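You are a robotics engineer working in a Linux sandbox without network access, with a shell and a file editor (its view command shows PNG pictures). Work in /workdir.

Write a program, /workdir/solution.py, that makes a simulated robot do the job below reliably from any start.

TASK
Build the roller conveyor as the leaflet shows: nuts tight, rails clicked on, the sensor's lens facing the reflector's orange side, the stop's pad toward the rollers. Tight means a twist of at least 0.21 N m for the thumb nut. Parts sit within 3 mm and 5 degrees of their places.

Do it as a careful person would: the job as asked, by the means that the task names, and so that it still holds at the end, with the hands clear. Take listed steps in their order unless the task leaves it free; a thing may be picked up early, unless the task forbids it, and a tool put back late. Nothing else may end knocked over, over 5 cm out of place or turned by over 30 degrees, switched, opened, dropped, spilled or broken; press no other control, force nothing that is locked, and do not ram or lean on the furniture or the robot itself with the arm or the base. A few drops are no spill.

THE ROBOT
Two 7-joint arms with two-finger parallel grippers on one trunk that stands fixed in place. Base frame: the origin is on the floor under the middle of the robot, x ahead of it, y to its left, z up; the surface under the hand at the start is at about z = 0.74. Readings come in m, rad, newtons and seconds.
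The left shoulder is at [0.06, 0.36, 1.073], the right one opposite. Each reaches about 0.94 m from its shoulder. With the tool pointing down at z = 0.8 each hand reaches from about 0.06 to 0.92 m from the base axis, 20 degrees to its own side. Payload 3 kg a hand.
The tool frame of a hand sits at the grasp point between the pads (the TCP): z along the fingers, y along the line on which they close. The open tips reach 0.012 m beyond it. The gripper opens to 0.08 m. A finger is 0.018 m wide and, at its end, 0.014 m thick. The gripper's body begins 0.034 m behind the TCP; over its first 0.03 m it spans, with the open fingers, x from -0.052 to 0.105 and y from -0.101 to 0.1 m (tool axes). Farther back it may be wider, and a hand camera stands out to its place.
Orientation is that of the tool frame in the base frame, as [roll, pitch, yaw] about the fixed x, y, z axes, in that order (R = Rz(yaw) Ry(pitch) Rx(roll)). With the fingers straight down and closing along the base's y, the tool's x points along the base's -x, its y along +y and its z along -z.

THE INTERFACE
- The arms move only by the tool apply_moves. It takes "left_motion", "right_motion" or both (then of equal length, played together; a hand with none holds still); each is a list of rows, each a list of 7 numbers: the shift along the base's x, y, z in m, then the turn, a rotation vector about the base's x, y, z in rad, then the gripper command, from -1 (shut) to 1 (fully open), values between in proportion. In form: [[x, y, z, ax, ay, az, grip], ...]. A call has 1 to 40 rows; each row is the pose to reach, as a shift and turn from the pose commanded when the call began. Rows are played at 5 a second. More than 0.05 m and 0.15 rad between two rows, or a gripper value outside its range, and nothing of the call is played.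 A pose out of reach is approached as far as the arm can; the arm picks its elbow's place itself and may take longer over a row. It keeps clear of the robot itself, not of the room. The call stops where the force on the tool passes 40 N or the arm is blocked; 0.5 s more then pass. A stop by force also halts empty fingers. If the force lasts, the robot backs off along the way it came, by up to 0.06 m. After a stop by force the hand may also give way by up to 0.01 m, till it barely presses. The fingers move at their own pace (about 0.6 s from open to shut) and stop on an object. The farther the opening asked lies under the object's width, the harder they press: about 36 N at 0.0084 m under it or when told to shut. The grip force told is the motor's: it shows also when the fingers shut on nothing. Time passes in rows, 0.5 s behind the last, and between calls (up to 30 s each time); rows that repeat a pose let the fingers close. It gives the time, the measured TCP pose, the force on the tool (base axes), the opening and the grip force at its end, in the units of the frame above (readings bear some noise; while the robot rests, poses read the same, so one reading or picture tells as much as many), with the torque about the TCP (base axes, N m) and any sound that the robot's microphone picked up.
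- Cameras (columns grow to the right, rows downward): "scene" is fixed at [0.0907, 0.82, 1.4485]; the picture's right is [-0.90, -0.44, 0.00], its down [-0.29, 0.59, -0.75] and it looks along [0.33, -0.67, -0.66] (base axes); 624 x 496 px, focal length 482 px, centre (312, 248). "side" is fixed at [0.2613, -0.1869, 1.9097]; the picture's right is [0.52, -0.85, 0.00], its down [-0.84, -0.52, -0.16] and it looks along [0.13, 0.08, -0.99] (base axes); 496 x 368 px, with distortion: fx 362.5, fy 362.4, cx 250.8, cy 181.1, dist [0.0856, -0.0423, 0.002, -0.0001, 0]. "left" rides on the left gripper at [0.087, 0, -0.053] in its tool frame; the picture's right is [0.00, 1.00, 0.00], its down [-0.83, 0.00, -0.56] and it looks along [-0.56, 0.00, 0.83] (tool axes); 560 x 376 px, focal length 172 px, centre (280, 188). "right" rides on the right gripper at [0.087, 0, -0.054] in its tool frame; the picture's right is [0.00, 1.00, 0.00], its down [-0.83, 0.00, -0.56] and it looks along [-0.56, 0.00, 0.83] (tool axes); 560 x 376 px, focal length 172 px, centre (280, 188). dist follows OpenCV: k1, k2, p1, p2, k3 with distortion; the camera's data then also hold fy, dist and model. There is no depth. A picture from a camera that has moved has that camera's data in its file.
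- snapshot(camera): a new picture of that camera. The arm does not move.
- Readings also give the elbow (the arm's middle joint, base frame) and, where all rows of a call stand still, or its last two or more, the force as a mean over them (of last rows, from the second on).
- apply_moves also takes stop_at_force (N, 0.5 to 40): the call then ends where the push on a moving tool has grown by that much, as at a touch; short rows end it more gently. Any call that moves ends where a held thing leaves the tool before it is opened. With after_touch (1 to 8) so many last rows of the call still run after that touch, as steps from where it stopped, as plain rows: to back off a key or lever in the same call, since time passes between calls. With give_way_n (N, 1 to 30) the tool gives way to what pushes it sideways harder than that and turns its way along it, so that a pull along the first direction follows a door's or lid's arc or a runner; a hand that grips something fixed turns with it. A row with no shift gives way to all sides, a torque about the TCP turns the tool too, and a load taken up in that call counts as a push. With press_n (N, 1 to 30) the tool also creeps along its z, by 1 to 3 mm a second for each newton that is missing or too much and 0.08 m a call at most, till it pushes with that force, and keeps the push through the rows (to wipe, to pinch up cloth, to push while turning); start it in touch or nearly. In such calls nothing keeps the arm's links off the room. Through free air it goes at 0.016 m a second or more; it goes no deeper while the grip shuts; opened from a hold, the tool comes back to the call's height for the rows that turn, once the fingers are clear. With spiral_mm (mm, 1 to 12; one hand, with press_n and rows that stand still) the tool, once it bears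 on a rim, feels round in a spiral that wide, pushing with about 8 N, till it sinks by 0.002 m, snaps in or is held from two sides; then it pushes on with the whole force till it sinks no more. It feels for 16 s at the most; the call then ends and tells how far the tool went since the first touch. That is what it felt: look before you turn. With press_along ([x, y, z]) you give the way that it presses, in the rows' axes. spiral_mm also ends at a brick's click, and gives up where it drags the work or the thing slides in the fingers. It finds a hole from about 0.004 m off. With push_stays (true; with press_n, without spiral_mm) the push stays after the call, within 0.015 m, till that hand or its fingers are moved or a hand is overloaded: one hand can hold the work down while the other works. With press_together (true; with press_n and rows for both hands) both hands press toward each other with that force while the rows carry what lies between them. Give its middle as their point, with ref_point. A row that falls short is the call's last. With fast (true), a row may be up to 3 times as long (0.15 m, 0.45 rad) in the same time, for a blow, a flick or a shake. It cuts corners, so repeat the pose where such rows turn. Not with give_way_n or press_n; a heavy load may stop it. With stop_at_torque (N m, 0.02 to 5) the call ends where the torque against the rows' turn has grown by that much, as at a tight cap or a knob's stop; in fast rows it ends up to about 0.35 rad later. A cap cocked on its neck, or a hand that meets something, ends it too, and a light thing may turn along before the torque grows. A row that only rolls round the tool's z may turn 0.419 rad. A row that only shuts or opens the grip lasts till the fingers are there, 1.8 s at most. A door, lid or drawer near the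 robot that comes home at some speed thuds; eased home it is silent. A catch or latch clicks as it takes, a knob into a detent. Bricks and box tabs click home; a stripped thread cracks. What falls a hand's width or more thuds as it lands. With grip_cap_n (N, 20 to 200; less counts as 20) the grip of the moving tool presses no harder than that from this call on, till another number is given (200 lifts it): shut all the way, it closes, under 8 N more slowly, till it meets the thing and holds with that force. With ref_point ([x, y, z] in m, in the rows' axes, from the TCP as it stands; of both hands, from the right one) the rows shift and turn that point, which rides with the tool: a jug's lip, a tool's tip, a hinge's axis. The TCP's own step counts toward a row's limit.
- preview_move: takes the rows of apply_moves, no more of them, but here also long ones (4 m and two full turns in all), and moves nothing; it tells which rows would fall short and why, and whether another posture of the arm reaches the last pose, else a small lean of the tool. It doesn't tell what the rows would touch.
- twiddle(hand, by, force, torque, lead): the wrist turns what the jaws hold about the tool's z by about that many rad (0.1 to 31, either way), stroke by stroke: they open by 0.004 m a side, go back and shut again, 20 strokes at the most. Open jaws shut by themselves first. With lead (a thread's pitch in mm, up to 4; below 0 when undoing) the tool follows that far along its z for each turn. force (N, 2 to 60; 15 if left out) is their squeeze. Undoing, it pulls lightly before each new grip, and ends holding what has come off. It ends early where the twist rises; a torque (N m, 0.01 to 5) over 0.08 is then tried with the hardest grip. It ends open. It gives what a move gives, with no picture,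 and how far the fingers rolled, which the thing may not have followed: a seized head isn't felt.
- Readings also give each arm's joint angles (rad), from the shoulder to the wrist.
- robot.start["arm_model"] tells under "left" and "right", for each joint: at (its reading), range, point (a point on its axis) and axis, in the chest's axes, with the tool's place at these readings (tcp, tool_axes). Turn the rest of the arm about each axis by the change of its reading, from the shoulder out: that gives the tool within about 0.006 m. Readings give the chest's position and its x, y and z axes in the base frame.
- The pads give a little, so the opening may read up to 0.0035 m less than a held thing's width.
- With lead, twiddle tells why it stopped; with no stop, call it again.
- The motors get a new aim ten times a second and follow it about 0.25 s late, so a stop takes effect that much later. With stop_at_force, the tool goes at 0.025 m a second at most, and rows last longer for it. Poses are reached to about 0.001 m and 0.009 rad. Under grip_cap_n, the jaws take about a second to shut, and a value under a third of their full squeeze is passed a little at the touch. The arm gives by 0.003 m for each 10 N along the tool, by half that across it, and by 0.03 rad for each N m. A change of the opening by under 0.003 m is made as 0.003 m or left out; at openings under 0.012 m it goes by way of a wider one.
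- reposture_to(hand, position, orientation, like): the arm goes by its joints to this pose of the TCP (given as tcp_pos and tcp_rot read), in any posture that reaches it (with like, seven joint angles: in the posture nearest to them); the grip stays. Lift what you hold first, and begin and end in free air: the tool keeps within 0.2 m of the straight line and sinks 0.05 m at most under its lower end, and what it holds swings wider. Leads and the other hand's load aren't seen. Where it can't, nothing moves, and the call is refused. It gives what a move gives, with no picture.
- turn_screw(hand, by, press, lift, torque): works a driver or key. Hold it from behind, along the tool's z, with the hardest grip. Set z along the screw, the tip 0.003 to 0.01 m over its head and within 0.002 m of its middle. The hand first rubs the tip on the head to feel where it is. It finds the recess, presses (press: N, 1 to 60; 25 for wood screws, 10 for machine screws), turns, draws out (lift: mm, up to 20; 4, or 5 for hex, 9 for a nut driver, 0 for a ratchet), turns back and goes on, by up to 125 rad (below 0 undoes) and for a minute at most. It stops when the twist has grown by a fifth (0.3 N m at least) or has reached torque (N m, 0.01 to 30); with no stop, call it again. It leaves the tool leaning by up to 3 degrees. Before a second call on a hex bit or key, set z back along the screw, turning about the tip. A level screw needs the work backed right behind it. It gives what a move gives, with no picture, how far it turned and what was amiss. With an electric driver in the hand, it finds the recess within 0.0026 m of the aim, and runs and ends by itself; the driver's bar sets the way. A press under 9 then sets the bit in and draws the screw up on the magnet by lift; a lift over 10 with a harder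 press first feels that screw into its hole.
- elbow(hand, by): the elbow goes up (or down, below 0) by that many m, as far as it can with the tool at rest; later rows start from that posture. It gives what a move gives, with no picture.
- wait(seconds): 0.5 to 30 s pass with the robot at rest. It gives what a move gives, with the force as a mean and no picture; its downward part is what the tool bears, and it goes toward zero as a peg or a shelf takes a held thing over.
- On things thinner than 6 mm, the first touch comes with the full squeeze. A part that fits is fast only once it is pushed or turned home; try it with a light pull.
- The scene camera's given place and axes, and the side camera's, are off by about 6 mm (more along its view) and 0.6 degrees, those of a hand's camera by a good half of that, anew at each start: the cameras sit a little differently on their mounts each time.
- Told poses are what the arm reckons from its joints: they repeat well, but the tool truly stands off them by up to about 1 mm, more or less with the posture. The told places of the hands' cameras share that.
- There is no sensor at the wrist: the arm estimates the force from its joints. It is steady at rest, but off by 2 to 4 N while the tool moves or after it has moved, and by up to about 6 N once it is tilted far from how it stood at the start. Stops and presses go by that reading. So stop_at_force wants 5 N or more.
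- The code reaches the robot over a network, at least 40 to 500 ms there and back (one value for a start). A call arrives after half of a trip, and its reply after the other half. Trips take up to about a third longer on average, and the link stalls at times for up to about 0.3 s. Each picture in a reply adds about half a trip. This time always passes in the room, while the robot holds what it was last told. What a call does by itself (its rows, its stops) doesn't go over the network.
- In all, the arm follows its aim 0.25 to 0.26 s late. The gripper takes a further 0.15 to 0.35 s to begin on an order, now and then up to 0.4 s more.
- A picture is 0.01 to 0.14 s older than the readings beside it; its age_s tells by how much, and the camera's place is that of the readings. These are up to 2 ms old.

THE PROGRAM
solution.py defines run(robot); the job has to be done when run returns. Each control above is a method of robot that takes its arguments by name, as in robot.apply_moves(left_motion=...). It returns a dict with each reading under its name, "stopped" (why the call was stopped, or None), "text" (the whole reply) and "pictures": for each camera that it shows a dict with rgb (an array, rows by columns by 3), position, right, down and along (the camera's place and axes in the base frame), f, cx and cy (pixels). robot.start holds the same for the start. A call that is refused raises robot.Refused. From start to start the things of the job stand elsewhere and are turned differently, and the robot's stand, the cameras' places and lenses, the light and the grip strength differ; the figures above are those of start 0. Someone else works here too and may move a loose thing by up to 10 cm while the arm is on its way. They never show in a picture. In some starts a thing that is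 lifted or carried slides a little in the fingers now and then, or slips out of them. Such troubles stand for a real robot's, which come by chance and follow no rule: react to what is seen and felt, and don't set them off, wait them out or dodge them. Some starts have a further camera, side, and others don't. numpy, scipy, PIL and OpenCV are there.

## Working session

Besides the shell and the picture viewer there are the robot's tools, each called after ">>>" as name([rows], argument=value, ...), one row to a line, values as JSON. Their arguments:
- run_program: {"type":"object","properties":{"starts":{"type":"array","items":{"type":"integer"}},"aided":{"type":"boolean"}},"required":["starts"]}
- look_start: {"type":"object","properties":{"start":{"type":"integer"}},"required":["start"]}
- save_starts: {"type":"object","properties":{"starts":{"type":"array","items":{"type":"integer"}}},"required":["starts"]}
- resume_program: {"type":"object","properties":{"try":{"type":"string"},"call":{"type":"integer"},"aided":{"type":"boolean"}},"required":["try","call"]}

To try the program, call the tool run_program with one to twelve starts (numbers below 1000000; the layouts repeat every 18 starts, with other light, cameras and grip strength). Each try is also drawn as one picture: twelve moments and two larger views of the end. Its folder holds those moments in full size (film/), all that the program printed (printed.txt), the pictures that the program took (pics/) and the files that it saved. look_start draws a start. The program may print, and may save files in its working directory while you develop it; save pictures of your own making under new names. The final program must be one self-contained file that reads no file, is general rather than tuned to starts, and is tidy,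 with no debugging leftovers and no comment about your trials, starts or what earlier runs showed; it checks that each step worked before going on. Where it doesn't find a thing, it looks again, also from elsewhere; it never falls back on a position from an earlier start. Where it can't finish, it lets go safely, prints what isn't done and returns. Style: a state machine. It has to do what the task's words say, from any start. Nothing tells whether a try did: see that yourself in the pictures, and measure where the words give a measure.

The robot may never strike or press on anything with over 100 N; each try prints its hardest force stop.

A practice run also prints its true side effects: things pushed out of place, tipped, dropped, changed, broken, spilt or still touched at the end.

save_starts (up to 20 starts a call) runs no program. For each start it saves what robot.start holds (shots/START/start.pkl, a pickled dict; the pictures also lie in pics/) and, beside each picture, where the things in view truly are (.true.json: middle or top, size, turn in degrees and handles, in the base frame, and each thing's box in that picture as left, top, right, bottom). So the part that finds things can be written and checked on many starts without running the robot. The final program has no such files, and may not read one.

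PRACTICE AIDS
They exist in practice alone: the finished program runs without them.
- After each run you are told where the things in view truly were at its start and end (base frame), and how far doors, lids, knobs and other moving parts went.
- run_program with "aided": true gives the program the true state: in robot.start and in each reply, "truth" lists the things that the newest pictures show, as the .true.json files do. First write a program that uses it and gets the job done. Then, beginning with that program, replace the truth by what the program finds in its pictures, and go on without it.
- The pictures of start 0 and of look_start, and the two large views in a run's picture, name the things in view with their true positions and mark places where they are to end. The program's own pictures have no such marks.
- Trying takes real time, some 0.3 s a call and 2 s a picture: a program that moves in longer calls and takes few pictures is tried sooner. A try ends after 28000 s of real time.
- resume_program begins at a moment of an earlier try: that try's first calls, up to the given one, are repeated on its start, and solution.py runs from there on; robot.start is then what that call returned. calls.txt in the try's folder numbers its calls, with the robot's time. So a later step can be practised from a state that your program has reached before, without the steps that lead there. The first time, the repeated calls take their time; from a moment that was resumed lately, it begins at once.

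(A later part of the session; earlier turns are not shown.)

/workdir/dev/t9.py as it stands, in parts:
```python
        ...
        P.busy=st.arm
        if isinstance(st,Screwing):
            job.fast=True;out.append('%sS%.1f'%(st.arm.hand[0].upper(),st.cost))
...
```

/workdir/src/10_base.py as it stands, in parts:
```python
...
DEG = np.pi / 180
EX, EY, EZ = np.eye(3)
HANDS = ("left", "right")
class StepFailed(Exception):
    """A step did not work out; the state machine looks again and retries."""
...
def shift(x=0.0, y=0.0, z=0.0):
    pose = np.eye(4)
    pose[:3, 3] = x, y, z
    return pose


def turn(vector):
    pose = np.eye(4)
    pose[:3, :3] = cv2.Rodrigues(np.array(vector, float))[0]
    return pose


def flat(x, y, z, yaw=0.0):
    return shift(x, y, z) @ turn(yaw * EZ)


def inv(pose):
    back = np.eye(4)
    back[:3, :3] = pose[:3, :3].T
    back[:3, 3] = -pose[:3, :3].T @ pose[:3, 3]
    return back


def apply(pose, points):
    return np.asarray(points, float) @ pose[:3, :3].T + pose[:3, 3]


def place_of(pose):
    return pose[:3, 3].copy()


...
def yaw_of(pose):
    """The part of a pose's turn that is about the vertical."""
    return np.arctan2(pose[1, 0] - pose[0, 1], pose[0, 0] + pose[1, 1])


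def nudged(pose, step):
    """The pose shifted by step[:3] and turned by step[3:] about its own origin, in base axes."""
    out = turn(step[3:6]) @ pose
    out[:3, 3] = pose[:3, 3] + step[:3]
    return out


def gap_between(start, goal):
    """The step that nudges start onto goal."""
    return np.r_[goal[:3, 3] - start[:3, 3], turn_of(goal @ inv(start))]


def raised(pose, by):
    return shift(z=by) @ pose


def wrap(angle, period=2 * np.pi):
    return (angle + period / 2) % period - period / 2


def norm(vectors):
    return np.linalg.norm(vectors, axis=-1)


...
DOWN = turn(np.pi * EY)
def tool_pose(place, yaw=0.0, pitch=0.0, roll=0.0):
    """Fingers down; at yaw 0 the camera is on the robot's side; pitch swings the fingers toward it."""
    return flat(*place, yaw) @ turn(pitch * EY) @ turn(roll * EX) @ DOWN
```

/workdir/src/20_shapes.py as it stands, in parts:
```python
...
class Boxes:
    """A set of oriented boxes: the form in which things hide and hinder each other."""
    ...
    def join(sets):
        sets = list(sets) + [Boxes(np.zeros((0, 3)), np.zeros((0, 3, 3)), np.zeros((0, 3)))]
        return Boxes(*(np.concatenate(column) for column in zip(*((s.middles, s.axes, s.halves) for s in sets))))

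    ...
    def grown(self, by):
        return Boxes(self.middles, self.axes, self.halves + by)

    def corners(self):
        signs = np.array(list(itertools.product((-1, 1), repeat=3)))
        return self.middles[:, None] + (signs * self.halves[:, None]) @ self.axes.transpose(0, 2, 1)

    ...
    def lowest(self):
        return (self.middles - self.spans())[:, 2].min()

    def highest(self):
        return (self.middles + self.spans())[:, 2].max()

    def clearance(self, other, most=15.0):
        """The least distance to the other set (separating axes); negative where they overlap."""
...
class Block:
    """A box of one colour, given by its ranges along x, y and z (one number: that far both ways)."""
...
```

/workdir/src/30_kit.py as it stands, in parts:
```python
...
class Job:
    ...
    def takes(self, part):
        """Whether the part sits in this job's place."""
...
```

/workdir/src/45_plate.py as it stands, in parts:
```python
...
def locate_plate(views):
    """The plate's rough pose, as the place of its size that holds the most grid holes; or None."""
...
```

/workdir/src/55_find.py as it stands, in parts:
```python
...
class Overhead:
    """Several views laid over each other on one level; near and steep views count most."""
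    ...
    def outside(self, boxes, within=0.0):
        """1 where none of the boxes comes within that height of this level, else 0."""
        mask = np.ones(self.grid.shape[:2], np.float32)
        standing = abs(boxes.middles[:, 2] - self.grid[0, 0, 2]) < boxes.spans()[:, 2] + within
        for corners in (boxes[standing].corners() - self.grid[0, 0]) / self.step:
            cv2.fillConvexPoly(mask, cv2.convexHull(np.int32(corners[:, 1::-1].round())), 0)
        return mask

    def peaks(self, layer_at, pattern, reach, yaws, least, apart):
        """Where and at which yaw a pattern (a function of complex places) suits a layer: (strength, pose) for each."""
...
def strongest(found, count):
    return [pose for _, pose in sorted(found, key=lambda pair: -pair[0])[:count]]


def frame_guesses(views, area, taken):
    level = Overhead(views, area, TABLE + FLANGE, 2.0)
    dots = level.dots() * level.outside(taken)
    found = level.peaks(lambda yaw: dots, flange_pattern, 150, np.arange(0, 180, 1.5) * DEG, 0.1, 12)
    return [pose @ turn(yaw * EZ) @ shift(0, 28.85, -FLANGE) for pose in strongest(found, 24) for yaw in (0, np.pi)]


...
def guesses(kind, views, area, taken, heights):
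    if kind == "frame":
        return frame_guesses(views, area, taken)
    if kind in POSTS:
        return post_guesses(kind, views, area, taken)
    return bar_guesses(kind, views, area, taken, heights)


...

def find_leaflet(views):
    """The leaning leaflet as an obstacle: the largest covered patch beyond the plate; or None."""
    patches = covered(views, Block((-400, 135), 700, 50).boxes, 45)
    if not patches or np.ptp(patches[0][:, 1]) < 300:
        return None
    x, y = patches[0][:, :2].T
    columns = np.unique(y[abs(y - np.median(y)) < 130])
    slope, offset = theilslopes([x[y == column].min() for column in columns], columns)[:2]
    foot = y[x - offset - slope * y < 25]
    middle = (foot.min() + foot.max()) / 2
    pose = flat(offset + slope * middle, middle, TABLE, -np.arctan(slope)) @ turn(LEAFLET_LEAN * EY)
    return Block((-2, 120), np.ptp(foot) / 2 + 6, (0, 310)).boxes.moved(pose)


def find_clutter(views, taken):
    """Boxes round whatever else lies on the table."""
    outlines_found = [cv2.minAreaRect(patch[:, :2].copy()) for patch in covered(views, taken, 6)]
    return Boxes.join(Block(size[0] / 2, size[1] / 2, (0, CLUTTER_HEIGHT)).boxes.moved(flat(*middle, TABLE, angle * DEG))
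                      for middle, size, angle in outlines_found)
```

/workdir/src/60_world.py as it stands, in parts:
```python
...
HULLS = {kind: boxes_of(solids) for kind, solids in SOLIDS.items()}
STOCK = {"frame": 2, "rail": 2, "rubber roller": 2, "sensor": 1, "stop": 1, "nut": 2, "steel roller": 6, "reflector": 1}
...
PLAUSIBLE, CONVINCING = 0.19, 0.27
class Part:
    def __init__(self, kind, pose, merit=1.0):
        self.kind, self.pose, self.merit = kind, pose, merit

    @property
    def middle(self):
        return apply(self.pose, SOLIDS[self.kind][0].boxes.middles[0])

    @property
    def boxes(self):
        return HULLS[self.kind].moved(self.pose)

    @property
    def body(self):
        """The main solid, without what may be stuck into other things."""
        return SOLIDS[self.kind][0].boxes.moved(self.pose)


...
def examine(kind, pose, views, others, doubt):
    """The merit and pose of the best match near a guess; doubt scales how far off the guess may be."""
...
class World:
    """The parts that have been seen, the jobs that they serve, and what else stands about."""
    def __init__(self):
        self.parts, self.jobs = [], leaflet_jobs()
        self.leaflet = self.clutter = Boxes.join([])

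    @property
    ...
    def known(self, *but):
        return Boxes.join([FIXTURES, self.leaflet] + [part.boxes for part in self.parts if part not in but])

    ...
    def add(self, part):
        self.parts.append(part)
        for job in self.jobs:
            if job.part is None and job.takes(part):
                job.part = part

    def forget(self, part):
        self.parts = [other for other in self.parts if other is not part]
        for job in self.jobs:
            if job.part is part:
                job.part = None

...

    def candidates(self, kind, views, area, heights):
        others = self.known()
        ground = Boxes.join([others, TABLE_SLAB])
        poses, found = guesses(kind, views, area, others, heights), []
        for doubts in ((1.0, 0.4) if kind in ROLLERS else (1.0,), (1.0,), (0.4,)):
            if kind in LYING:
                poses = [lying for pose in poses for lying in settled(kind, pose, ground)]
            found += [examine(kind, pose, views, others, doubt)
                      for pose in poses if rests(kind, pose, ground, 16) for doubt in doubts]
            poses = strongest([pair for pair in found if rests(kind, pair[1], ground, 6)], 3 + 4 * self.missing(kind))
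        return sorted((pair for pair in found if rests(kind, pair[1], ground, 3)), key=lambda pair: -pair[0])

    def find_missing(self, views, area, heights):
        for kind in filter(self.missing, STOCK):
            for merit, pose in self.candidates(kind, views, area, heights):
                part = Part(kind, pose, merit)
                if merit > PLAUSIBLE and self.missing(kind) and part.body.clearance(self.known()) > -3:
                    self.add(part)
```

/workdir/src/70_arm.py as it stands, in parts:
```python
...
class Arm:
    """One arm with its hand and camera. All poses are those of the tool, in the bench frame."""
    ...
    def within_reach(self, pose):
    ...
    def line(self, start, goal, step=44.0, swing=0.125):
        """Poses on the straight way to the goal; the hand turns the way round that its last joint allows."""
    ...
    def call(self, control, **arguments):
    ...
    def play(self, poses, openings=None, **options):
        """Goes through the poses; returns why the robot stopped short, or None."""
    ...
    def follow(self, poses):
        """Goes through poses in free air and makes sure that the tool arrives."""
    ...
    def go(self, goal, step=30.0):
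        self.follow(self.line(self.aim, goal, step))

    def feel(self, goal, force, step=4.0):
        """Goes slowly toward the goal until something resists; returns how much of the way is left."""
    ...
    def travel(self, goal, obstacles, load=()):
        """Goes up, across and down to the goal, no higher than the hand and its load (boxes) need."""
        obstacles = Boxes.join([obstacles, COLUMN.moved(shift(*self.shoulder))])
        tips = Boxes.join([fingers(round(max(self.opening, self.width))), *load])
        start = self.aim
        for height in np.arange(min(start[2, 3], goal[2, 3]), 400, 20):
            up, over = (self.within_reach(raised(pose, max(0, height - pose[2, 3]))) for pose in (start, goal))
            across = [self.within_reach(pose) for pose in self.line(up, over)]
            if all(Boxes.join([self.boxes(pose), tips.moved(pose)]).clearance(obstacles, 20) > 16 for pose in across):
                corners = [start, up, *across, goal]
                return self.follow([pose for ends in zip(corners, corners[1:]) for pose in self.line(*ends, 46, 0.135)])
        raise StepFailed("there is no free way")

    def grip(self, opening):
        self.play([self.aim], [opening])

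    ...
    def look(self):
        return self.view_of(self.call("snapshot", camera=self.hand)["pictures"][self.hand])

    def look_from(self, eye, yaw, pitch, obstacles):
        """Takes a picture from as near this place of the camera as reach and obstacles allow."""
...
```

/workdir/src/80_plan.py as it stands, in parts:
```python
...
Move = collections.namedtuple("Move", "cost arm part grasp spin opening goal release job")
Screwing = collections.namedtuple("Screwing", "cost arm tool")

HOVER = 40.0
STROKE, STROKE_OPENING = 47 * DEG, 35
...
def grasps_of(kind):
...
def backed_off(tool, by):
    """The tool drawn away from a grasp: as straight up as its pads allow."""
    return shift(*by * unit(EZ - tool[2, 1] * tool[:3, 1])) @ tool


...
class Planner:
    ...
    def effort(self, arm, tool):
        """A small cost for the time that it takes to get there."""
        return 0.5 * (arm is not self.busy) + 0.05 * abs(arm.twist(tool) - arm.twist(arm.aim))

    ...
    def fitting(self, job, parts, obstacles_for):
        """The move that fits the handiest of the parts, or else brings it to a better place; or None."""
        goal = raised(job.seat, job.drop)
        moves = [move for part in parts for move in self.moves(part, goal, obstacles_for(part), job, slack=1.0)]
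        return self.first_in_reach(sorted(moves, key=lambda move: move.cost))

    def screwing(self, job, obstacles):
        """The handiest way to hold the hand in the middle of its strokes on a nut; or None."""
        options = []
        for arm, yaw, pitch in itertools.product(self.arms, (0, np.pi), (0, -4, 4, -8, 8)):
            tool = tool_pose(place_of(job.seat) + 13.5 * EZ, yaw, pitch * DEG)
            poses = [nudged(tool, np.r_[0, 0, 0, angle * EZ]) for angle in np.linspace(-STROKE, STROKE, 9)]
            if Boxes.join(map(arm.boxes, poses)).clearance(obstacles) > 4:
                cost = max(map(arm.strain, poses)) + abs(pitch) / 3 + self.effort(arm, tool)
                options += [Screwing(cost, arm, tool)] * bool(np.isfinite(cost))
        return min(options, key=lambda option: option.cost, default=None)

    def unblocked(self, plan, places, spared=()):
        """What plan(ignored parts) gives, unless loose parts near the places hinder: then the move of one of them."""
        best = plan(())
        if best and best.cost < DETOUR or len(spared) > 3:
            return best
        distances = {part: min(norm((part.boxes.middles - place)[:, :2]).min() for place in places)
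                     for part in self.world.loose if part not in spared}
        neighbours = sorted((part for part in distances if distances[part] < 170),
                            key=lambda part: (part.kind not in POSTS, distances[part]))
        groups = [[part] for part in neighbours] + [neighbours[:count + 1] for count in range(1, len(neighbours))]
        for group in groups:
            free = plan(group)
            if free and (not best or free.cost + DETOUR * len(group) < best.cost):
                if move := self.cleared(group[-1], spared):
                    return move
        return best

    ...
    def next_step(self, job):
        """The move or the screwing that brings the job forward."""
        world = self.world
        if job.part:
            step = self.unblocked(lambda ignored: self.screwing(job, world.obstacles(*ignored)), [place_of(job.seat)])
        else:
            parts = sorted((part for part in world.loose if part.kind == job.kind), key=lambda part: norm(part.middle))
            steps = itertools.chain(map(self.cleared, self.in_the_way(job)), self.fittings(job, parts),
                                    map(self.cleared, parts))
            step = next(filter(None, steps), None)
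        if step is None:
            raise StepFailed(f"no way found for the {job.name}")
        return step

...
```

```bash
cd /workdir && python3 - <<'EOF'
import re
def sub(f,a,b,n=1):
    s=open(f).read();assert a in s,(f,a);open(f,'w').write(s.replace(a,b,n))
sub('src/55_find.py','''def find_leaflet(views):''','''def leaflet_at(x, y, yaw, half_width):
    return Block((-2, 120), half_width, (0, 310)).boxes.moved(flat(x, y, TABLE, yaw) @ turn(LEAFLET_LEAN * EY))


def find_leaflet(views):''')
sub('src/55_find.py','''    pose = flat(offset + slope * middle, middle, TABLE, -np.arctan(slope)) @ turn(LEAFLET_LEAN * EY)
    return Block((-2, 120), np.ptp(foot) / 2 + 6, (0, 310)).boxes.moved(pose)
''','''    return leaflet_at(offset + slope * middle, middle, -np.arctan(slope), np.ptp(foot) / 2 + 6)
''')
sub('src/55_find.py','''def frame_guesses(views, area, taken):
    level = Overhead(views, area, TABLE + FLANGE, 2.0)
    dots = level.dots() * level.outside(taken)
    found = level.peaks(lambda yaw: dots, flange_pattern, 150, np.arange(0, 180, 1.5) * DEG, 0.1, 12)
    return [pose @ turn(yaw * EZ) @ shift(0, 28.85, -FLANGE) for pose in strongest(found, 24) for yaw in (0, np.pi)]
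''','''def frame_guesses(views, area, taken, heights):
    poses = []
    for z in [TABLE + FLANGE] + [11 + FLANGE] * (max(heights) > 20):
        level = Overhead(views, area, z, 2.0)
        dots = level.dots() * level.outside(taken)
        found = level.peaks(lambda yaw: dots, flange_pattern, 150, np.arange(0, 180, 1.5) * DEG, 0.1, 12)
        poses += strongest(found, 24)
    return [pose @ turn(yaw * EZ) @ shift(0, 28.85, -FLANGE) for pose in poses for yaw in (0, np.pi)]
''')
sub('src/55_find.py','return frame_guesses(views, area, taken)','return frame_guesses(views, area, taken, heights)')
sub('src/60_world.py','''        self.leaflet = self.clutter = Boxes.join([])
''','''        # Until the leaflet has been found, all the room behind the plate is left to it.
        self.leaflet, self.clutter = leaflet_at(150, 0, 0, 330), Boxes.join([])
''')
sub('src/70_arm.py','''                corners = [start, up, *across, goal]
                return self.follow([pose for ends in zip(corners, corners[1:]) for pose in self.line(*ends, 46, 0.135)])
''','''                level = [pose for ends in zip([up] + across, across) for pose in self.line(*ends, 46, 0.135)]
                rise = self.line(start, up, 25) + [up] if height > start[2, 3] else []
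                fall = [over] + self.line(over, goal, 30) if height > goal[2, 3] else []
                return self.follow(rise + level + fall)
''')
sub('src/70_arm.py','''            up, over = (self.within_reach(raised(pose, max(0, height - pose[2, 3]))) for pose in (start, goal))
            across = [self.within_reach(pose) for pose in self.line(up, over)]
''','''            up, over = (self.within_reach(raised(pose, height - pose[2, 3])) if height > pose[2, 3] else pose
                        for pose in (start, goal))
            across = [self.within_reach(pose) for pose in self.line(up, over)[:-1]] + [over]
''')
sub('src/80_plan.py','''Screwing = collections.namedtuple("Screwing", "cost arm tool")''','''Fastening = collections.namedtuple("Fastening", "cost arm tool job")''')
s=open('src/80_plan.py').read()
a=s.index('    def screwing(');b=s.index('    def unblocked(')
s=s[:a]+'''    def fastening(self, job, obstacles):
        """The handiest pose of a hand in the middle of its strokes on a nut, or with its tips on a rail; or None."""
        if job.kind == "nut":
            height, yaws, sweep = 13.5, (0, 180), np.linspace(-STROKE, STROKE, 9)
        else:
            height, yaws, sweep = HULLS["rail"].highest() + TIP, (0, 90, 180, 270), (0,)
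        options = []
        for arm, yaw, pitch in itertools.product(self.arms, yaws, (0, -4, 4, -8, 8)):
            tool = tool_pose(place_of(job.seat) + height * EZ, yaw * DEG, pitch * DEG)
            poses = [swivelled(tool, angle) for angle in sweep]
            if Boxes.join(map(arm.boxes, poses)).clearance(obstacles) > 4:
                cost = max(map(arm.strain, poses)) + abs(pitch) / 3 + self.effort(arm, tool)
                options += [Fastening(cost + self.mishaps[job, arm], arm, tool, job)] * bool(np.isfinite(cost))
        return min(options, key=lambda option: option.cost, default=None)

'''+s[b:]
s=s.replace('self.screwing(job, world.obstacles(*ignored))','self.fastening(job, world.obstacles(*ignored))').replace('The move or the screwing','The move or the fastening')
s=s.replace('"""The move that fits the handiest of the parts, or else brings it to a better place; or None."""','"""The move that fits the handiest of the parts; or None."""')
open('src/80_plan.py','w').write(s)
sub('src/10_base.py','''def wrap(''','''def swivelled(pose, angle):
    return nudged(pose, np.r_[0, 0, 0, 0, 0, angle])


def wrap(''')
sub('dev/t9.py','Screwing','Fastening')
EOF
cat > src/90_machine.py <<'EOF'


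# ---------------------------------------------------------------- the state machine

# Where the left hand's camera looks from (place, yaw, pitch); the right one's are mirrored.
PLATE_LOOKS = (((-20, 30, 227), 0, 20), ((-20, 80, 177), -90, 0), ((30, 40, 177), -160, 0), ((-80, -30, 172), 45, 0),
               ((-50, 110, 197), 0, -15), ((-60, 120, 160), -45, 10), ((-70, -60, 200), 20, 0))
TABLE_LOOKS = tuple(((x, y, 237), 0, pitch) for x, pitch, ys in ((50, 20, (120, 295, 470)), (-160, 30, (470, 295, 120)))
                    for y in ys)
CLOSE_LOOKS = ((-20, -75, 175), (-85, 0, 160), (-20, 75, 175))
LOW_HEIGHTS, ALL_HEIGHTS = (-1, 9), (-1, 9, 33, 56)
HELD_LEEWAY, DRIFT_LEEWAY = (4, 0.7, 3, 0.4, 6, 0.5), (1.5, 1.5, 1.5, 0.3, 0.3, 0.4)
PROBES = ((0, 0), (1.3, 0), (-1.3, 0), (0, 1.3), (0, -1.3))
TOUCH, RAIL_PUSH, NUT_TWIST = 11, 32, 0.32
NUT_STROKES, NUT_PINCH = 24, 22.5
MOST_FAILURES = 7


class Builder:
    """Each state is a method that does one step, checks it and returns the next state."""

    def __init__(self, robot):
        readings = dict(robot.start)
        self.arms = [Arm(robot, readings, hand) for hand in HANDS]
        self.world = World()
        self.planner = Planner(self.world, self.arms)
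        self.ready, self.false_starts, self.inspections = False, 0, 0
        self.views = []
        self.job = self.step = self.held = self.target = self.sought = None

    def run(self):
        state = self.find_plate
        while state:
            try:
                state = state()
            except StepFailed as failure:
                print(f"{state.__name__}: {failure}")
                state = self.recover if state != self.retire else None
        undone = [job.name for job in self.world.jobs if not job.done]
        print("Not done: " + ", ".join(undone) if undone else "The conveyor is built.")

    # ------------------------------------------------------------ helpers

    def use(self, arm):
        """Gives the bench to this arm; the other one goes to its rest."""
        for other in self.arms:
            if other is not arm and norm(gap_between(other.aim, other.resting_pose)) > 30:
                other.travel(other.resting_pose, self.world.obstacles())
        self.planner.busy = arm
        return arm

    def tour(self, arm, looks):
        for eye, yaw, pitch in looks:
            yield self.use(arm).look_from(np.multiply(eye, (1, arm.side, 1)), yaw * arm.side, pitch,
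                                          self.world.obstacles())

    def look_around(self, place):
        """Close views of a place on the bench, by the arm that gets there more easily."""
        place = place * (1, 1, 0)
        arm = self.use(min(self.arms, key=lambda arm: abs(norm((arm.shoulder - place) * (1, 1.5, 0)) - 400)
                           - 150 * (arm is self.planner.busy)))
        return [arm.look_from(place + offset, 0, 20, self.world.obstacles()) for offset in CLOSE_LOOKS]

    def seek(self, part):
        """Looks for a part where it should be and round about; returns whether it has been found."""
        world = self.world
        world.forget(part)
        missing, views = world.missing(part.kind), self.look_around(part.middle)
        seen = world.sighting(part, views, 1.0)
        if seen.convincing:
            world.add(seen)
        reach = 130 + np.ptp(part.boxes.corners(), axis=(0, 1)).max() / 2
        area = np.clip([part.middle[:2] - reach, part.middle[:2] + reach], *TABLE_TOP)
        world.find_missing(views, area, ALL_HEIGHTS)
        if world.missing(part.kind) == missing and seen.merit > PLAUSIBLE:
            world.add(seen)
        return world.missing(part.kind) < missing

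    def load(self):
        return [HULLS[self.step.part.kind].moved(self.held)]

    def holds_part(self):
        return -3.5 < self.step.arm.width - grasps_of(self.step.part.kind)[self.step.grasp].width < 2.5

    def withdraw(self, arm):
        arm.follow(arm.line(arm.aim, backed_off(arm.aim, HOVER), 14))

    # ------------------------------------------------------------ getting to know the bench

    def find_plate(self):
        bench = locate_plate([arm.look() for arm in self.arms])
        if bench is None:
            for arm in self.arms:
                arm.go(tool_pose(arm.shoulder + (420 + 40 * self.false_starts, -190 * arm.side, -60)))
            raise StepFailed("the plate is not in view")
        for arm in self.arms:
            arm.bench = arm.bench @ bench
        return self.calibrate

    def calibrate(self):
        """Each arm measures the plate's hole grid in its own reckoning, then looks over its half of the table."""
        self.views = []
        for arm in self.arms:
            views = []
            for view in self.tour(arm, PLATE_LOOKS):
                views.append(view)
                if len(views) > 3 and (found := calibrate(views, arm.bench)):
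                    break
            else:
                raise StepFailed(f"the {arm.hand} camera does not make out the plate's holes")
            arm.bench, arm.mount = found
            for view in views:
                view.place(*found)
            self.views += views + list(self.tour(arm, TABLE_LOOKS))
        return self.take_stock

    def take_stock(self):
        world = self.world
        world.leaflet = find_leaflet(self.views) or world.leaflet
        world.find_missing(self.views, TABLE_TOP, LOW_HEIGHTS)
        world.clutter = find_clutter(self.views, world.known().grown(12))
        self.ready = True
        for part in sorted(world.parts, key=lambda part: part.middle[1]):
            if not part.convincing:
                self.seek(part)
        if any(map(world.missing, STOCK)):
            self.search_table()
        world.clutter = find_clutter(self.views, world.known().grown(12))
        return self.choose

    def search(self):
        return self.choose if self.seek(self.sought) else self.search_table

    def search_table(self):
        """Goes over the table again, lower and from other places, until nothing is missing."""
        views, chance = [], np.random.default_rng(sum(job.failures for job in self.world.jobs))
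        for arm in sorted(self.arms, key=lambda arm: arm is not self.planner.busy):
            looks = [(np.add(eye, (*chance.uniform(-40, 40, 2), -40)), yaw, pitch)
                     for eye, yaw, pitch in PLATE_LOOKS[:1] + TABLE_LOOKS]
            views += self.tour(arm, looks)
            self.world.find_missing(views, TABLE_TOP, ALL_HEIGHTS)
            if not any(map(self.world.missing, STOCK)):
                break
        return self.choose

    def choose(self):
        self.job = next((job for job in self.world.jobs if not job.done), None)
        if self.job is None:
            return self.inspect
        if self.job.failures >= MOST_FAILURES:
            return self.retire
        if not self.job.part and all(part.kind != self.job.kind for part in self.world.loose):
            self.job.failures += 2
            return self.search_table
        self.step = self.planner.next_step(self.job)
        self.job.failures += 0.2
        self.use(self.step.arm)
        if isinstance(self.step, Move):
            return self.approach
        return self.screw if self.job.kind == "nut" else self.press

    # ------------------------------------------------------------ moving one part

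    def grasp_pose(self):
        move = self.step
        return move.part.pose @ move.spin @ grasps_of(move.part.kind)[move.grasp].tool

    def approach(self):
        """Looks at the part from aside and from just above the grasp."""
        arm, part, obstacles = self.step.arm, self.step.part, self.world.obstacles()
        hover = backed_off(self.grasp_pose(), HOVER)
        yaw = yaw_of(hover @ DOWN)
        eyes = apply(flat(*part.middle[:2], part.boxes.highest(), yaw), [(-110, -50, 125), (-110, 50, 125)])
        views = [arm.look_from(min(eyes, key=lambda eye: abs(norm(eye - arm.shoulder) - 500)), yaw / DEG, 5, obstacles)]
        arm.opening = self.step.opening
        arm.travel(hover, obstacles)
        seen = self.world.sighting(part, views + [arm.look()], 0.5)
        if not seen.convincing and (seen.merit < PLAUSIBLE or seen.merit < 0.8 * part.merit):
            self.sought = part
            raise StepFailed(f"the {part.kind} is not where it was")
        moved = norm(seen.boxes.corners() - part.boxes.corners()).max()
        part.pose, part.merit = seen.pose, seen.merit
        return self.grasp if moved < 7 else self.choose

    def grasp(self):
        move, tool = self.step, self.grasp_pose()
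        arm, part = move.arm, move.part
        self.sought = part
        self.planner.mishaps[part.kind, move.grasp] += 1
        arm.go(backed_off(tool, 24))
        if arm.feel(tool, TOUCH) > 2.5:
            raise StepFailed(f"the fingers met something at the {part.kind}")
        arm.grip(0)
        if not self.holds_part():
            arm.grip(move.opening)
            raise StepFailed(f"the fingers did not close on the {part.kind}")
        self.planner.mishaps[part.kind, move.grasp] -= 1
        self.world.forget(part)
        # The jaws square the part up between them; along the pads it stays where it was.
        slide = place_of(inv(arm.pose) @ tool) * (1, 0, 1)
        self.held = shift(*slide) @ inv(grasps_of(part.kind)[move.grasp].tool)
        return self.carry

    def carry(self):
        arm = self.step.arm
        arm.travel(raised(self.step.goal @ inv(self.held), 30), self.world.obstacles(), self.load())
        return self.align

    def align(self):
        """Sees how the part sits in the fingers and how the hand stands to the plate."""
        arm, kind = self.step.arm, self.step.part.kind
        view = arm.look()
        if not self.holds_part():
            raise StepFailed(f"the {kind} has slipped")
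        pose = fit(SOLIDS[kind], view.tool @ self.held, [view], Boxes.join([]), HELD_LEEWAY, axes=view.tool[:3, :3])
        slid = norm(HULLS[kind].moved(pose).corners() - HULLS[kind].moved(view.tool @ self.held).corners()).max()
        self.held = inv(view.tool) @ pose
        hiding = Boxes.join([self.world.known()[1:], HULLS[kind].moved(pose)])
        plate = fit([PLATE], np.eye(4), [view], hiding, DRIFT_LEEWAY, (1.5, 1)) if self.step.job else np.eye(4)
        self.target = plate @ self.step.goal @ inv(self.held)
        return self.set_down if slid < 8 else self.carry

    def set_down(self):
        """Lowers the part until it rests; if it is held up on a rim, tries a little to each side."""
        arm, kind = self.step.arm, self.step.part.kind
        beyond = 0 if self.step.job and kind in ROLLERS else 4
        for probe in PROBES:
            target = shift(*probe) @ self.target
            arm.go(raised(target, 20))
            short = arm.feel(raised(target, -beyond), TOUCH, 3) - beyond
            if not self.holds_part():
                raise StepFailed(f"the {kind} has slipped")
            if short < 3:
                return self.release
            arm.go(raised(target, 20))
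        raise StepFailed(f"the {kind} does not go into its place")

    def release(self):
        move = self.step
        move.arm.grip(move.release)
        self.held, self.sought = None, Part(move.part.kind, move.goal)
        if move.job:
            self.sought.pose = raised(move.job.seat, move.job.drop * (move.job.kind == "nut"))
        self.withdraw(move.arm)
        return self.check

    def check(self):
        move = self.step
        seen = self.world.sighting(self.sought, [move.arm.look()], 0.4)
        if not seen.convincing or move.job and not move.job.takes(seen):
            return self.search
        self.world.add(seen)
        self.sought = None
        return self.choose

    # ------------------------------------------------------------ making parts fast

    def stroke(self, count):
        """Turns the nut on with light pinches that slip once it is down."""
        arm, tool = self.step.arm, self.step.tool
        sweep = [swivelled(tool, angle) for angle in np.linspace(STROKE, -STROKE, 5)]
        poses = sweep + sweep[-1:] + sweep[::-1] + sweep[:1]
        openings = [NUT_PINCH] * 6 + [STROKE_OPENING] * 6
        for _ in range(0, count, 3):
            if stopped := arm.play(poses * 3, openings * 3, fast=True):
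                raise StepFailed(f"the hand was stopped at the nut: {stopped}")

    def screw(self):
        arm, tool, job = self.step.arm, self.step.tool, self.step.job
        arm.opening = STROKE_OPENING
        arm.travel(raised(swivelled(tool, STROKE), HOVER), self.world.obstacles())
        self.sought = job.part
        if arm.feel(swivelled(tool, STROKE), TOUCH) > 2.5:
            raise StepFailed("the fingers met something at the nut")
        self.stroke(round(NUT_STROKES * np.clip((job.part.pose[2, 3] - NUT_TIGHT + 1) / job.drop, 0, 1)))
        tight = 0
        for _ in range(10):
            arm.go(swivelled(tool, 20 * DEG))
            reply = arm.call("twiddle", hand=arm.hand, by=0.7, lead=1, force=60, torque=NUT_TWIST)
            arm.told_aim = arm.told_pose
            tight = tight + 1 if "torque asked" in str(reply["stopped"]) else 0
            if tight == 2:
                job.fast, job.part.pose, self.sought = True, job.seat, None
                self.withdraw(arm)
                return self.choose
            if not tight:
                arm.go(swivelled(tool, STROKE))
                self.stroke(3)
        raise StepFailed(f"the {job.name} does not come tight")

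    def press(self):
        arm, tool, job = self.step.arm, self.step.tool, self.step.job
        arm.opening = 0
        arm.travel(raised(tool, 25), self.world.obstacles())
        arm.go(raised(tool, 4))
        arm.feel(raised(tool, -18), RAIL_PUSH, 1.2)
        self.withdraw(arm)
        job.fast = "snap" in arm.sounds or "click" in arm.sounds
        arm.sounds = ""
        if not job.fast:
            self.sought = job.part
            raise StepFailed(f"the {job.name} did not click")
        return self.choose

    # ------------------------------------------------------------ the end, and mishaps

    def inspect(self):
        """Looks the conveyor over; a part that is not seen in its place is sought and fitted again."""
        self.inspections += 1
        views = [view for y in (-110, 110) for view in self.look_around(np.array([0, y, 0]))]
        for job in self.world.jobs:
            if job.part and self.inspections < 3:
                seen = self.world.sighting(job.part, views, 0.4)
                if seen.merit < PLAUSIBLE or not job.takes(seen):
                    self.seek(job.part)
        return self.retire if all(job.done for job in self.world.jobs) else self.choose

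    def recover(self):
        if not self.ready:
            self.false_starts += 1
            for arm in self.arms:
                arm.bench = shift(z=SURFACE - TABLE)
            return self.find_plate if self.false_starts < 4 else None
        arm = self.planner.busy
        (self.job or self.world.jobs[-1]).failures += 1
        if self.held is not None and self.holds_part():
            move = self.step
            self.planner.mishaps[move.part.kind, move.grasp] += 1
            if move.cost is not None:
                self.step = move._replace(cost=None, goal=move.part.pose @ move.spin, release=move.opening, job=None)
                return self.carry
            self.step = move._replace(goal=self.lower(arm))
            return self.release
        if self.held is not None:
            self.sought, self.held = Part(self.step.part.kind, arm.pose @ self.held), None
            arm.opening = FULL_OPENING
        if self.sought is None:
            return self.choose
        return self.back_away

    def lower(self, arm):
        """Lowers the held part onto whatever is under it; returns its pose there."""
        arm.feel(raised(arm.aim, TABLE - self.load()[0].moved(arm.aim).lowest()), TOUCH)
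        return arm.pose @ self.held

    def back_away(self):
        arm, sought, self.sought = self.planner.busy, self.sought, None
        if arm.opening < arm.width - 1:
            arm.grip(arm.width + 8)
        arm.feel(backed_off(arm.aim, 25), 2 * TOUCH)
        return self.choose if self.seek(sought) else self.search_table

    def retire(self):
        self.use(None)


def run(robot):
    Builder(robot).run()
EOF
python3 - <<'EOF'
def sub(f,a,b,n=1):
    s=open(f).read();assert a in s,(f,a);open(f,'w').write(s.replace(a,b,n))
f='/workdir/src/60_world.py'
sub(f,'''    @property
    def middle(self):''','''    @property
    def convincing(self):
        return self.merit > CONVINCING * (1.6 if self.kind == "frame" else 1)

    @property
    def middle(self):''')
sub(f,'''    def candidates(''','''    def sighting(self, part, views, doubt):
        """The part as these views show it near its last known pose."""
        merit, pose = examine(part.kind, part.pose, views, self.known(part), doubt)
        return Part(part.kind, pose, merit)

    def candidates(''')
sub('/workdir/src/90_machine.py','''        return self.choose if self.seek(self.sought) else self.search_table

    def search_table''','''        sought, self.sought = self.sought, None
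        return self.choose if self.seek(sought) else self.search_table

    def search_table''')
sub('/workdir/src/90_machine.py','''        arm, sought, self.sought = self.planner.busy, self.sought, None
        if arm.opening < arm.width - 1:
            arm.grip(arm.width + 8)
        arm.feel(backed_off(arm.aim, 25), 2 * TOUCH)
        return self.choose if self.seek(sought) else self.search_table
''','''        arm = self.planner.busy
        if arm.opening < arm.width - 1:
            arm.grip(min(arm.width + 8, FULL_OPENING))
        arm.feel(backed_off(arm.aim, 25), 2 * TOUCH)
        return self.search
''')
EOF
cat > dev/patch.py <<'EOF'


# ================= DEV ONLY =================
import pickle,time,re,traceback,builtins,base64,zlib
np.set_printoptions(precision=1,suppress=True,linewidth=200)
_L=[];_S={'n':0,'pic':0,'truth':None,'b':None,'clock':0,'rec':[],'snaps':{}}
_NAMES={'side frame':'frame','thumb nut':'nut','guide rail':'rail','light sensor':'sensor','end stop':'stop'}
_CENTRE={'frame':(0,-27.5,26),'sensor':(2.5,0,42),'reflector':(0,0,42),'stop':(3,0,35)}
def _log(*a):
    _L.append(' '.join(map(str,a)))
def print(*a):
    _log('PRINT',*a);_S.setdefault('prints',[]).append('#%d '%_S['n']+' '.join(map(str,a))[:110])
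def _terr(kind,pose):
    if not _S['truth']: return ''
    b=_S['b'];o=np.round(b.arms[0].bench[:3,3]/10)*10;o[2]=752.7
    c=apply(pose,_CENTRE.get(kind,(0,0,0)))
    T=[(c-(np.multiply(t['centre'],1000)-o),t) for t in _S['truth'] if _NAMES.get(t['name'],t['name'])==kind]
    if not T: return 'notruth'
    e,t=min(T,key=lambda p:norm(p[0]));return 'terr%s yaw%s tilt%s'%(e,t['yaw'],t['tilt'])
def _pt(p): return '%s y%.1f t%.1f'%(p[:3,3],yaw_of(p)/DEG,np.arccos(np.clip(p[2,2],-1,1))/DEG)
def _tt(p): return _pt(p@DOWN)
def _g(a,b): return gap_between(a,b)/(1,1,1,DEG,DEG,DEG)
def _wrap(cls,name):
    def deco(f):
        o=getattr(cls,name)
        def g(self,*a,**k): return f(o,self,*a,**k)
        g.__name__=name;setattr(cls,name,g)
    return deco
@_wrap(Arm,'call')
def _(o,self,control,**k):
    r=o(self,control,**k);_S['n']+=1;_S['clock']=r.get('clock',_S['clock'])
    if r.get('pictures'): _S['pic']+=1;_S['truth']=r.get('truth');_S['truth']=_S['truth']['things'] if isinstance(_S['truth'],dict) else _S['truth']
    if control=='twiddle': _log('   twiddle',r.get('fingers rolled'),r.get('strokes'),r['stopped'],'T',r[self.hand+'_wrist_torque'])
    elif control=='preview_move':
        if 'fall short' in r['text']: _log('   preview',r['text'][:200])
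    elif r.get('stopped') or r.get('heard'): _log('   #%d'%_S['n'],'STOP',str(r.get('stopped'))[:90],'heard',r.get('heard'),'F',r[self.hand+'_ft_force'],_tt(self.pose))
    return r
@_wrap(Arm,'look')
def _(o,self):
    v=o(self);v.n=_S['n'];_S['rec'].append(('view',v.n,self.hand,v.told_tool,v.opening,_S['truth']));return v
@_wrap(Arm,'feel')
def _(o,self,goal,*a,**k):
    r=o(self,goal,*a,**k);_log('   feel #%d left %.1f'%(_S['n'],r),'err',_g(goal,self.pose),'F',self.readings[self.hand+'_ft_force'],'w%.1f'%self.width);return r
@_wrap(World,'sighting')
def _(o,self,part,views,doubt):
    r=o(self,part,views,doubt);_log('   sight',part.kind,[v.n for v in views],'m%.2f'%r.merit,_pt(r.pose),'d',_g(part.pose,r.pose),_terr(r.kind,r.pose))
    _S['rec'].append(('sight',_S['state'],part.kind,part.pose,[v.n for v in views],doubt,r.pose,r.merit,[(p.kind,p.pose) for p in self.parts if p is not part]));return r
@_wrap(World,'find_missing')
def _(o,self,views,area,heights,*a):
    n=list(self.parts);t=time.process_time();o(self,views,area,heights,*a)
    _S['rec'].append(('find',[v.n for v in views],area,heights,[(p.kind,p.pose) for p in n]))
    for p in self.parts:
        if p not in n: _log('   found',p.kind,'m%.2f'%p.merit,_pt(p.pose),_terr(p.kind,p.pose))
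    _log('   missing',{k:self.missing(k) for k in STOCK if self.missing(k)},'%.0fs'%(time.process_time()-t))
@_wrap(Planner,'next_step')
def _(o,self,job):
    t=time.process_time();st=o(self,job)
    if isinstance(st,Move):
        g=grasps_of(st.part.kind)[st.grasp]
        _log('== #%d t%d'%(_S['n'],_S['clock']),job.name,'|',st.part.kind,'fit' if st.job else 'ASIDE',st.arm.hand,_tt(st.part.pose@st.spin@g.tool),st.opening,'->',_tt(st.goal@g.tool),st.release,'cost %.1f'%st.cost,'%.0fs'%(time.process_time()-t))
    else: _log('== #%d t%d'%(_S['n'],_S['clock']),job.name,'fasten',st.arm.hand,_tt(st.tool),'%.1f'%st.cost)
    return st
def _snapshot(b):
    w=b.world
    return dict(parts=[(p.kind,p.pose.tolist(),float(p.merit)) for p in w.parts],jobs=[(w.parts.index(j.part) if j.part else None,bool(j.fast)) for j in w.jobs],
      leaflet={k:v.tolist() for k,v in w.leaflet.__dict__.items()},clutter={k:v.tolist() for k,v in w.clutter.__dict__.items()},
      arms=[(a.bench.tolist(),a.mount.tolist(),a.told_aim.tolist(),float(a.opening)) for a in b.arms],busy=b.arms.index(b.planner.busy) if b.planner.busy else 0)
def _restore(b,d):
    w=b.world;w.parts=[Part(k,np.array(p),m) for k,p,m in d['parts']]
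    for j,(i,f) in zip(w.jobs,d['jobs']): j.part,j.fast=None if i is None else w.parts[i],f
    w.leaflet,w.clutter=(Boxes.join([Boxes(**{k:np.array(v) for k,v in d[n].items()})] if d[n]['halves'] else []) for n in('leaflet','clutter'))
    for a,(be,m,t,op) in zip(b.arms,d['arms']): a.bench,a.mount,a.told_aim,a.opening=np.array(be),np.array(m),np.array(t),op
    b.planner.busy=b.arms[d['busy']];b.ready=True
def _state(name):
    @_wrap(Builder,name)
    def _(o,self):
        _S['b']=self;_S['state']=name
        if name=='find_plate' and RESUME and not self.ready:
            d=min(RESUME,key=lambda d:abs(d['clock']-self.arms[0].readings['clock']));_restore(self,d);_S['n']=d['n'];return self.choose
        if name=='choose':
            _S['snaps'][_S['n']]=dict(_snapshot(self),n=_S['n'],clock=_S['clock']);_log('.. choose #%d'%_S['n'])
            if len(_S['snaps'])>STEPS or time.time()-_S['t0']>LIMIT: _log('DEV STOP');return None
        if name in('search','search_table','recover','inspect','take_stock','retire'): _log(' >',name,'#%d'%_S['n'])
        h=self.held;r=o(self)
        if name=='grasp': _log('   grip w%.1f'%self.step.arm.width,'g',self.step.arm.readings[self.step.arm.hand+'_finger_force'])
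        if name=='align':
            k=self.step.part.kind;a=self.step.arm
            _log('   align #%d'%_S['n'],'held d',_g(h,self.held),'drift',_g(self.step.goal,self.target@self.held),'prior',_terr(k,a.pose@h),'post',_terr(k,inv(self.target@self.held@inv(self.step.goal))@a.pose@self.held).split('yaw')[0])
            _S['rec'].append(('align',k,_S['n'],h,self.held,self.step.goal,self.target,bool(self.step.job),[(p.kind,p.pose) for p in self.world.parts]))
        return r
for _n in 'find_plate calibrate take_stock search search_table choose approach grasp carry align set_down release check screw press inspect recover back_away retire'.split():
    if hasattr(Builder,_n): _state(_n)
_run=run
def run(robot):
    _S['t0']=time.time()
    try: _run(robot)
    except BaseException: _log(traceback.format_exc());builtins.print(traceback.format_exc()[-600:])
    builtins.print('calls',_S['n'],'pics',_S['pic'],'sim',_S['clock'],'real %.0f cpu %.0f'%(time.time()-_S['t0'],time.process_time()),len(_S.get('prints',[]))-1,'fails',*_S.get('prints',[])[-1:])
    open('log.txt','w').write('\n'.join(_L)+'\n')
    pickle.dump(dict(rec=_S['rec'],snaps=_S['snaps'],cal={a.hand:(a.bench,a.mount) for a in _S['b'].arms}),open('rec.pkl','wb'))
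EOF
cat > dev/build.py <<'EOF'
import sys,glob,pickle,argparse
p=argparse.ArgumentParser();p.add_argument('--final',action='store_true');p.add_argument('--steps',type=int,default=999);p.add_argument('--limit',type=int,default=5400);p.add_argument('--resume',nargs='*',default=[]);p.add_argument('--extra')
a=p.parse_args()
s=''.join(open(f).read() for f in sorted(glob.glob('/workdir/src/*.py')))
if not a.final:
    R=[pickle.load(open(f'/workdir/runs/{r.split(":")[0]}/rec.pkl','rb'))['snaps'][int(r.split(':')[1])] for r in a.resume]
    s+=f'\nRESUME={R!r}\nSTEPS={a.steps}\nLIMIT={a.limit}\n'+open('/workdir/dev/patch.py').read()+(open(a.extra).read() if a.extra else '')
compile(s,'solution.py','exec');open('/workdir/solution.py','w').write(s);print(len(s.split('\n')),'lines')
EOF
cat > dev/ed.py <<'EOF'
def sub(f,a,b,n=1):
    import glob
    f=f if '/' in f else glob.glob(f'/workdir/src/{f}*')[0]
    s=open(f).read();assert a in s,(f,a);open(f,'w').write(s.replace(a,b,n))
def between(f,a,b,new):
    import glob
    f=f if '/' in f else glob.glob(f'/workdir/src/{f}*')[0]
    s=open(f).read();i=s.index(a);j=s.index(b,i+1) if b else len(s);open(f,'w').write(s[:i]+new+s[j:])
EOF
python3 dev/build.py --steps 7 && python3 -c "import solution" && python3 -m pyflakes solution.py 2>&1 | head
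```

```text
1998 lines
python3.13: No module named pyflakes
```

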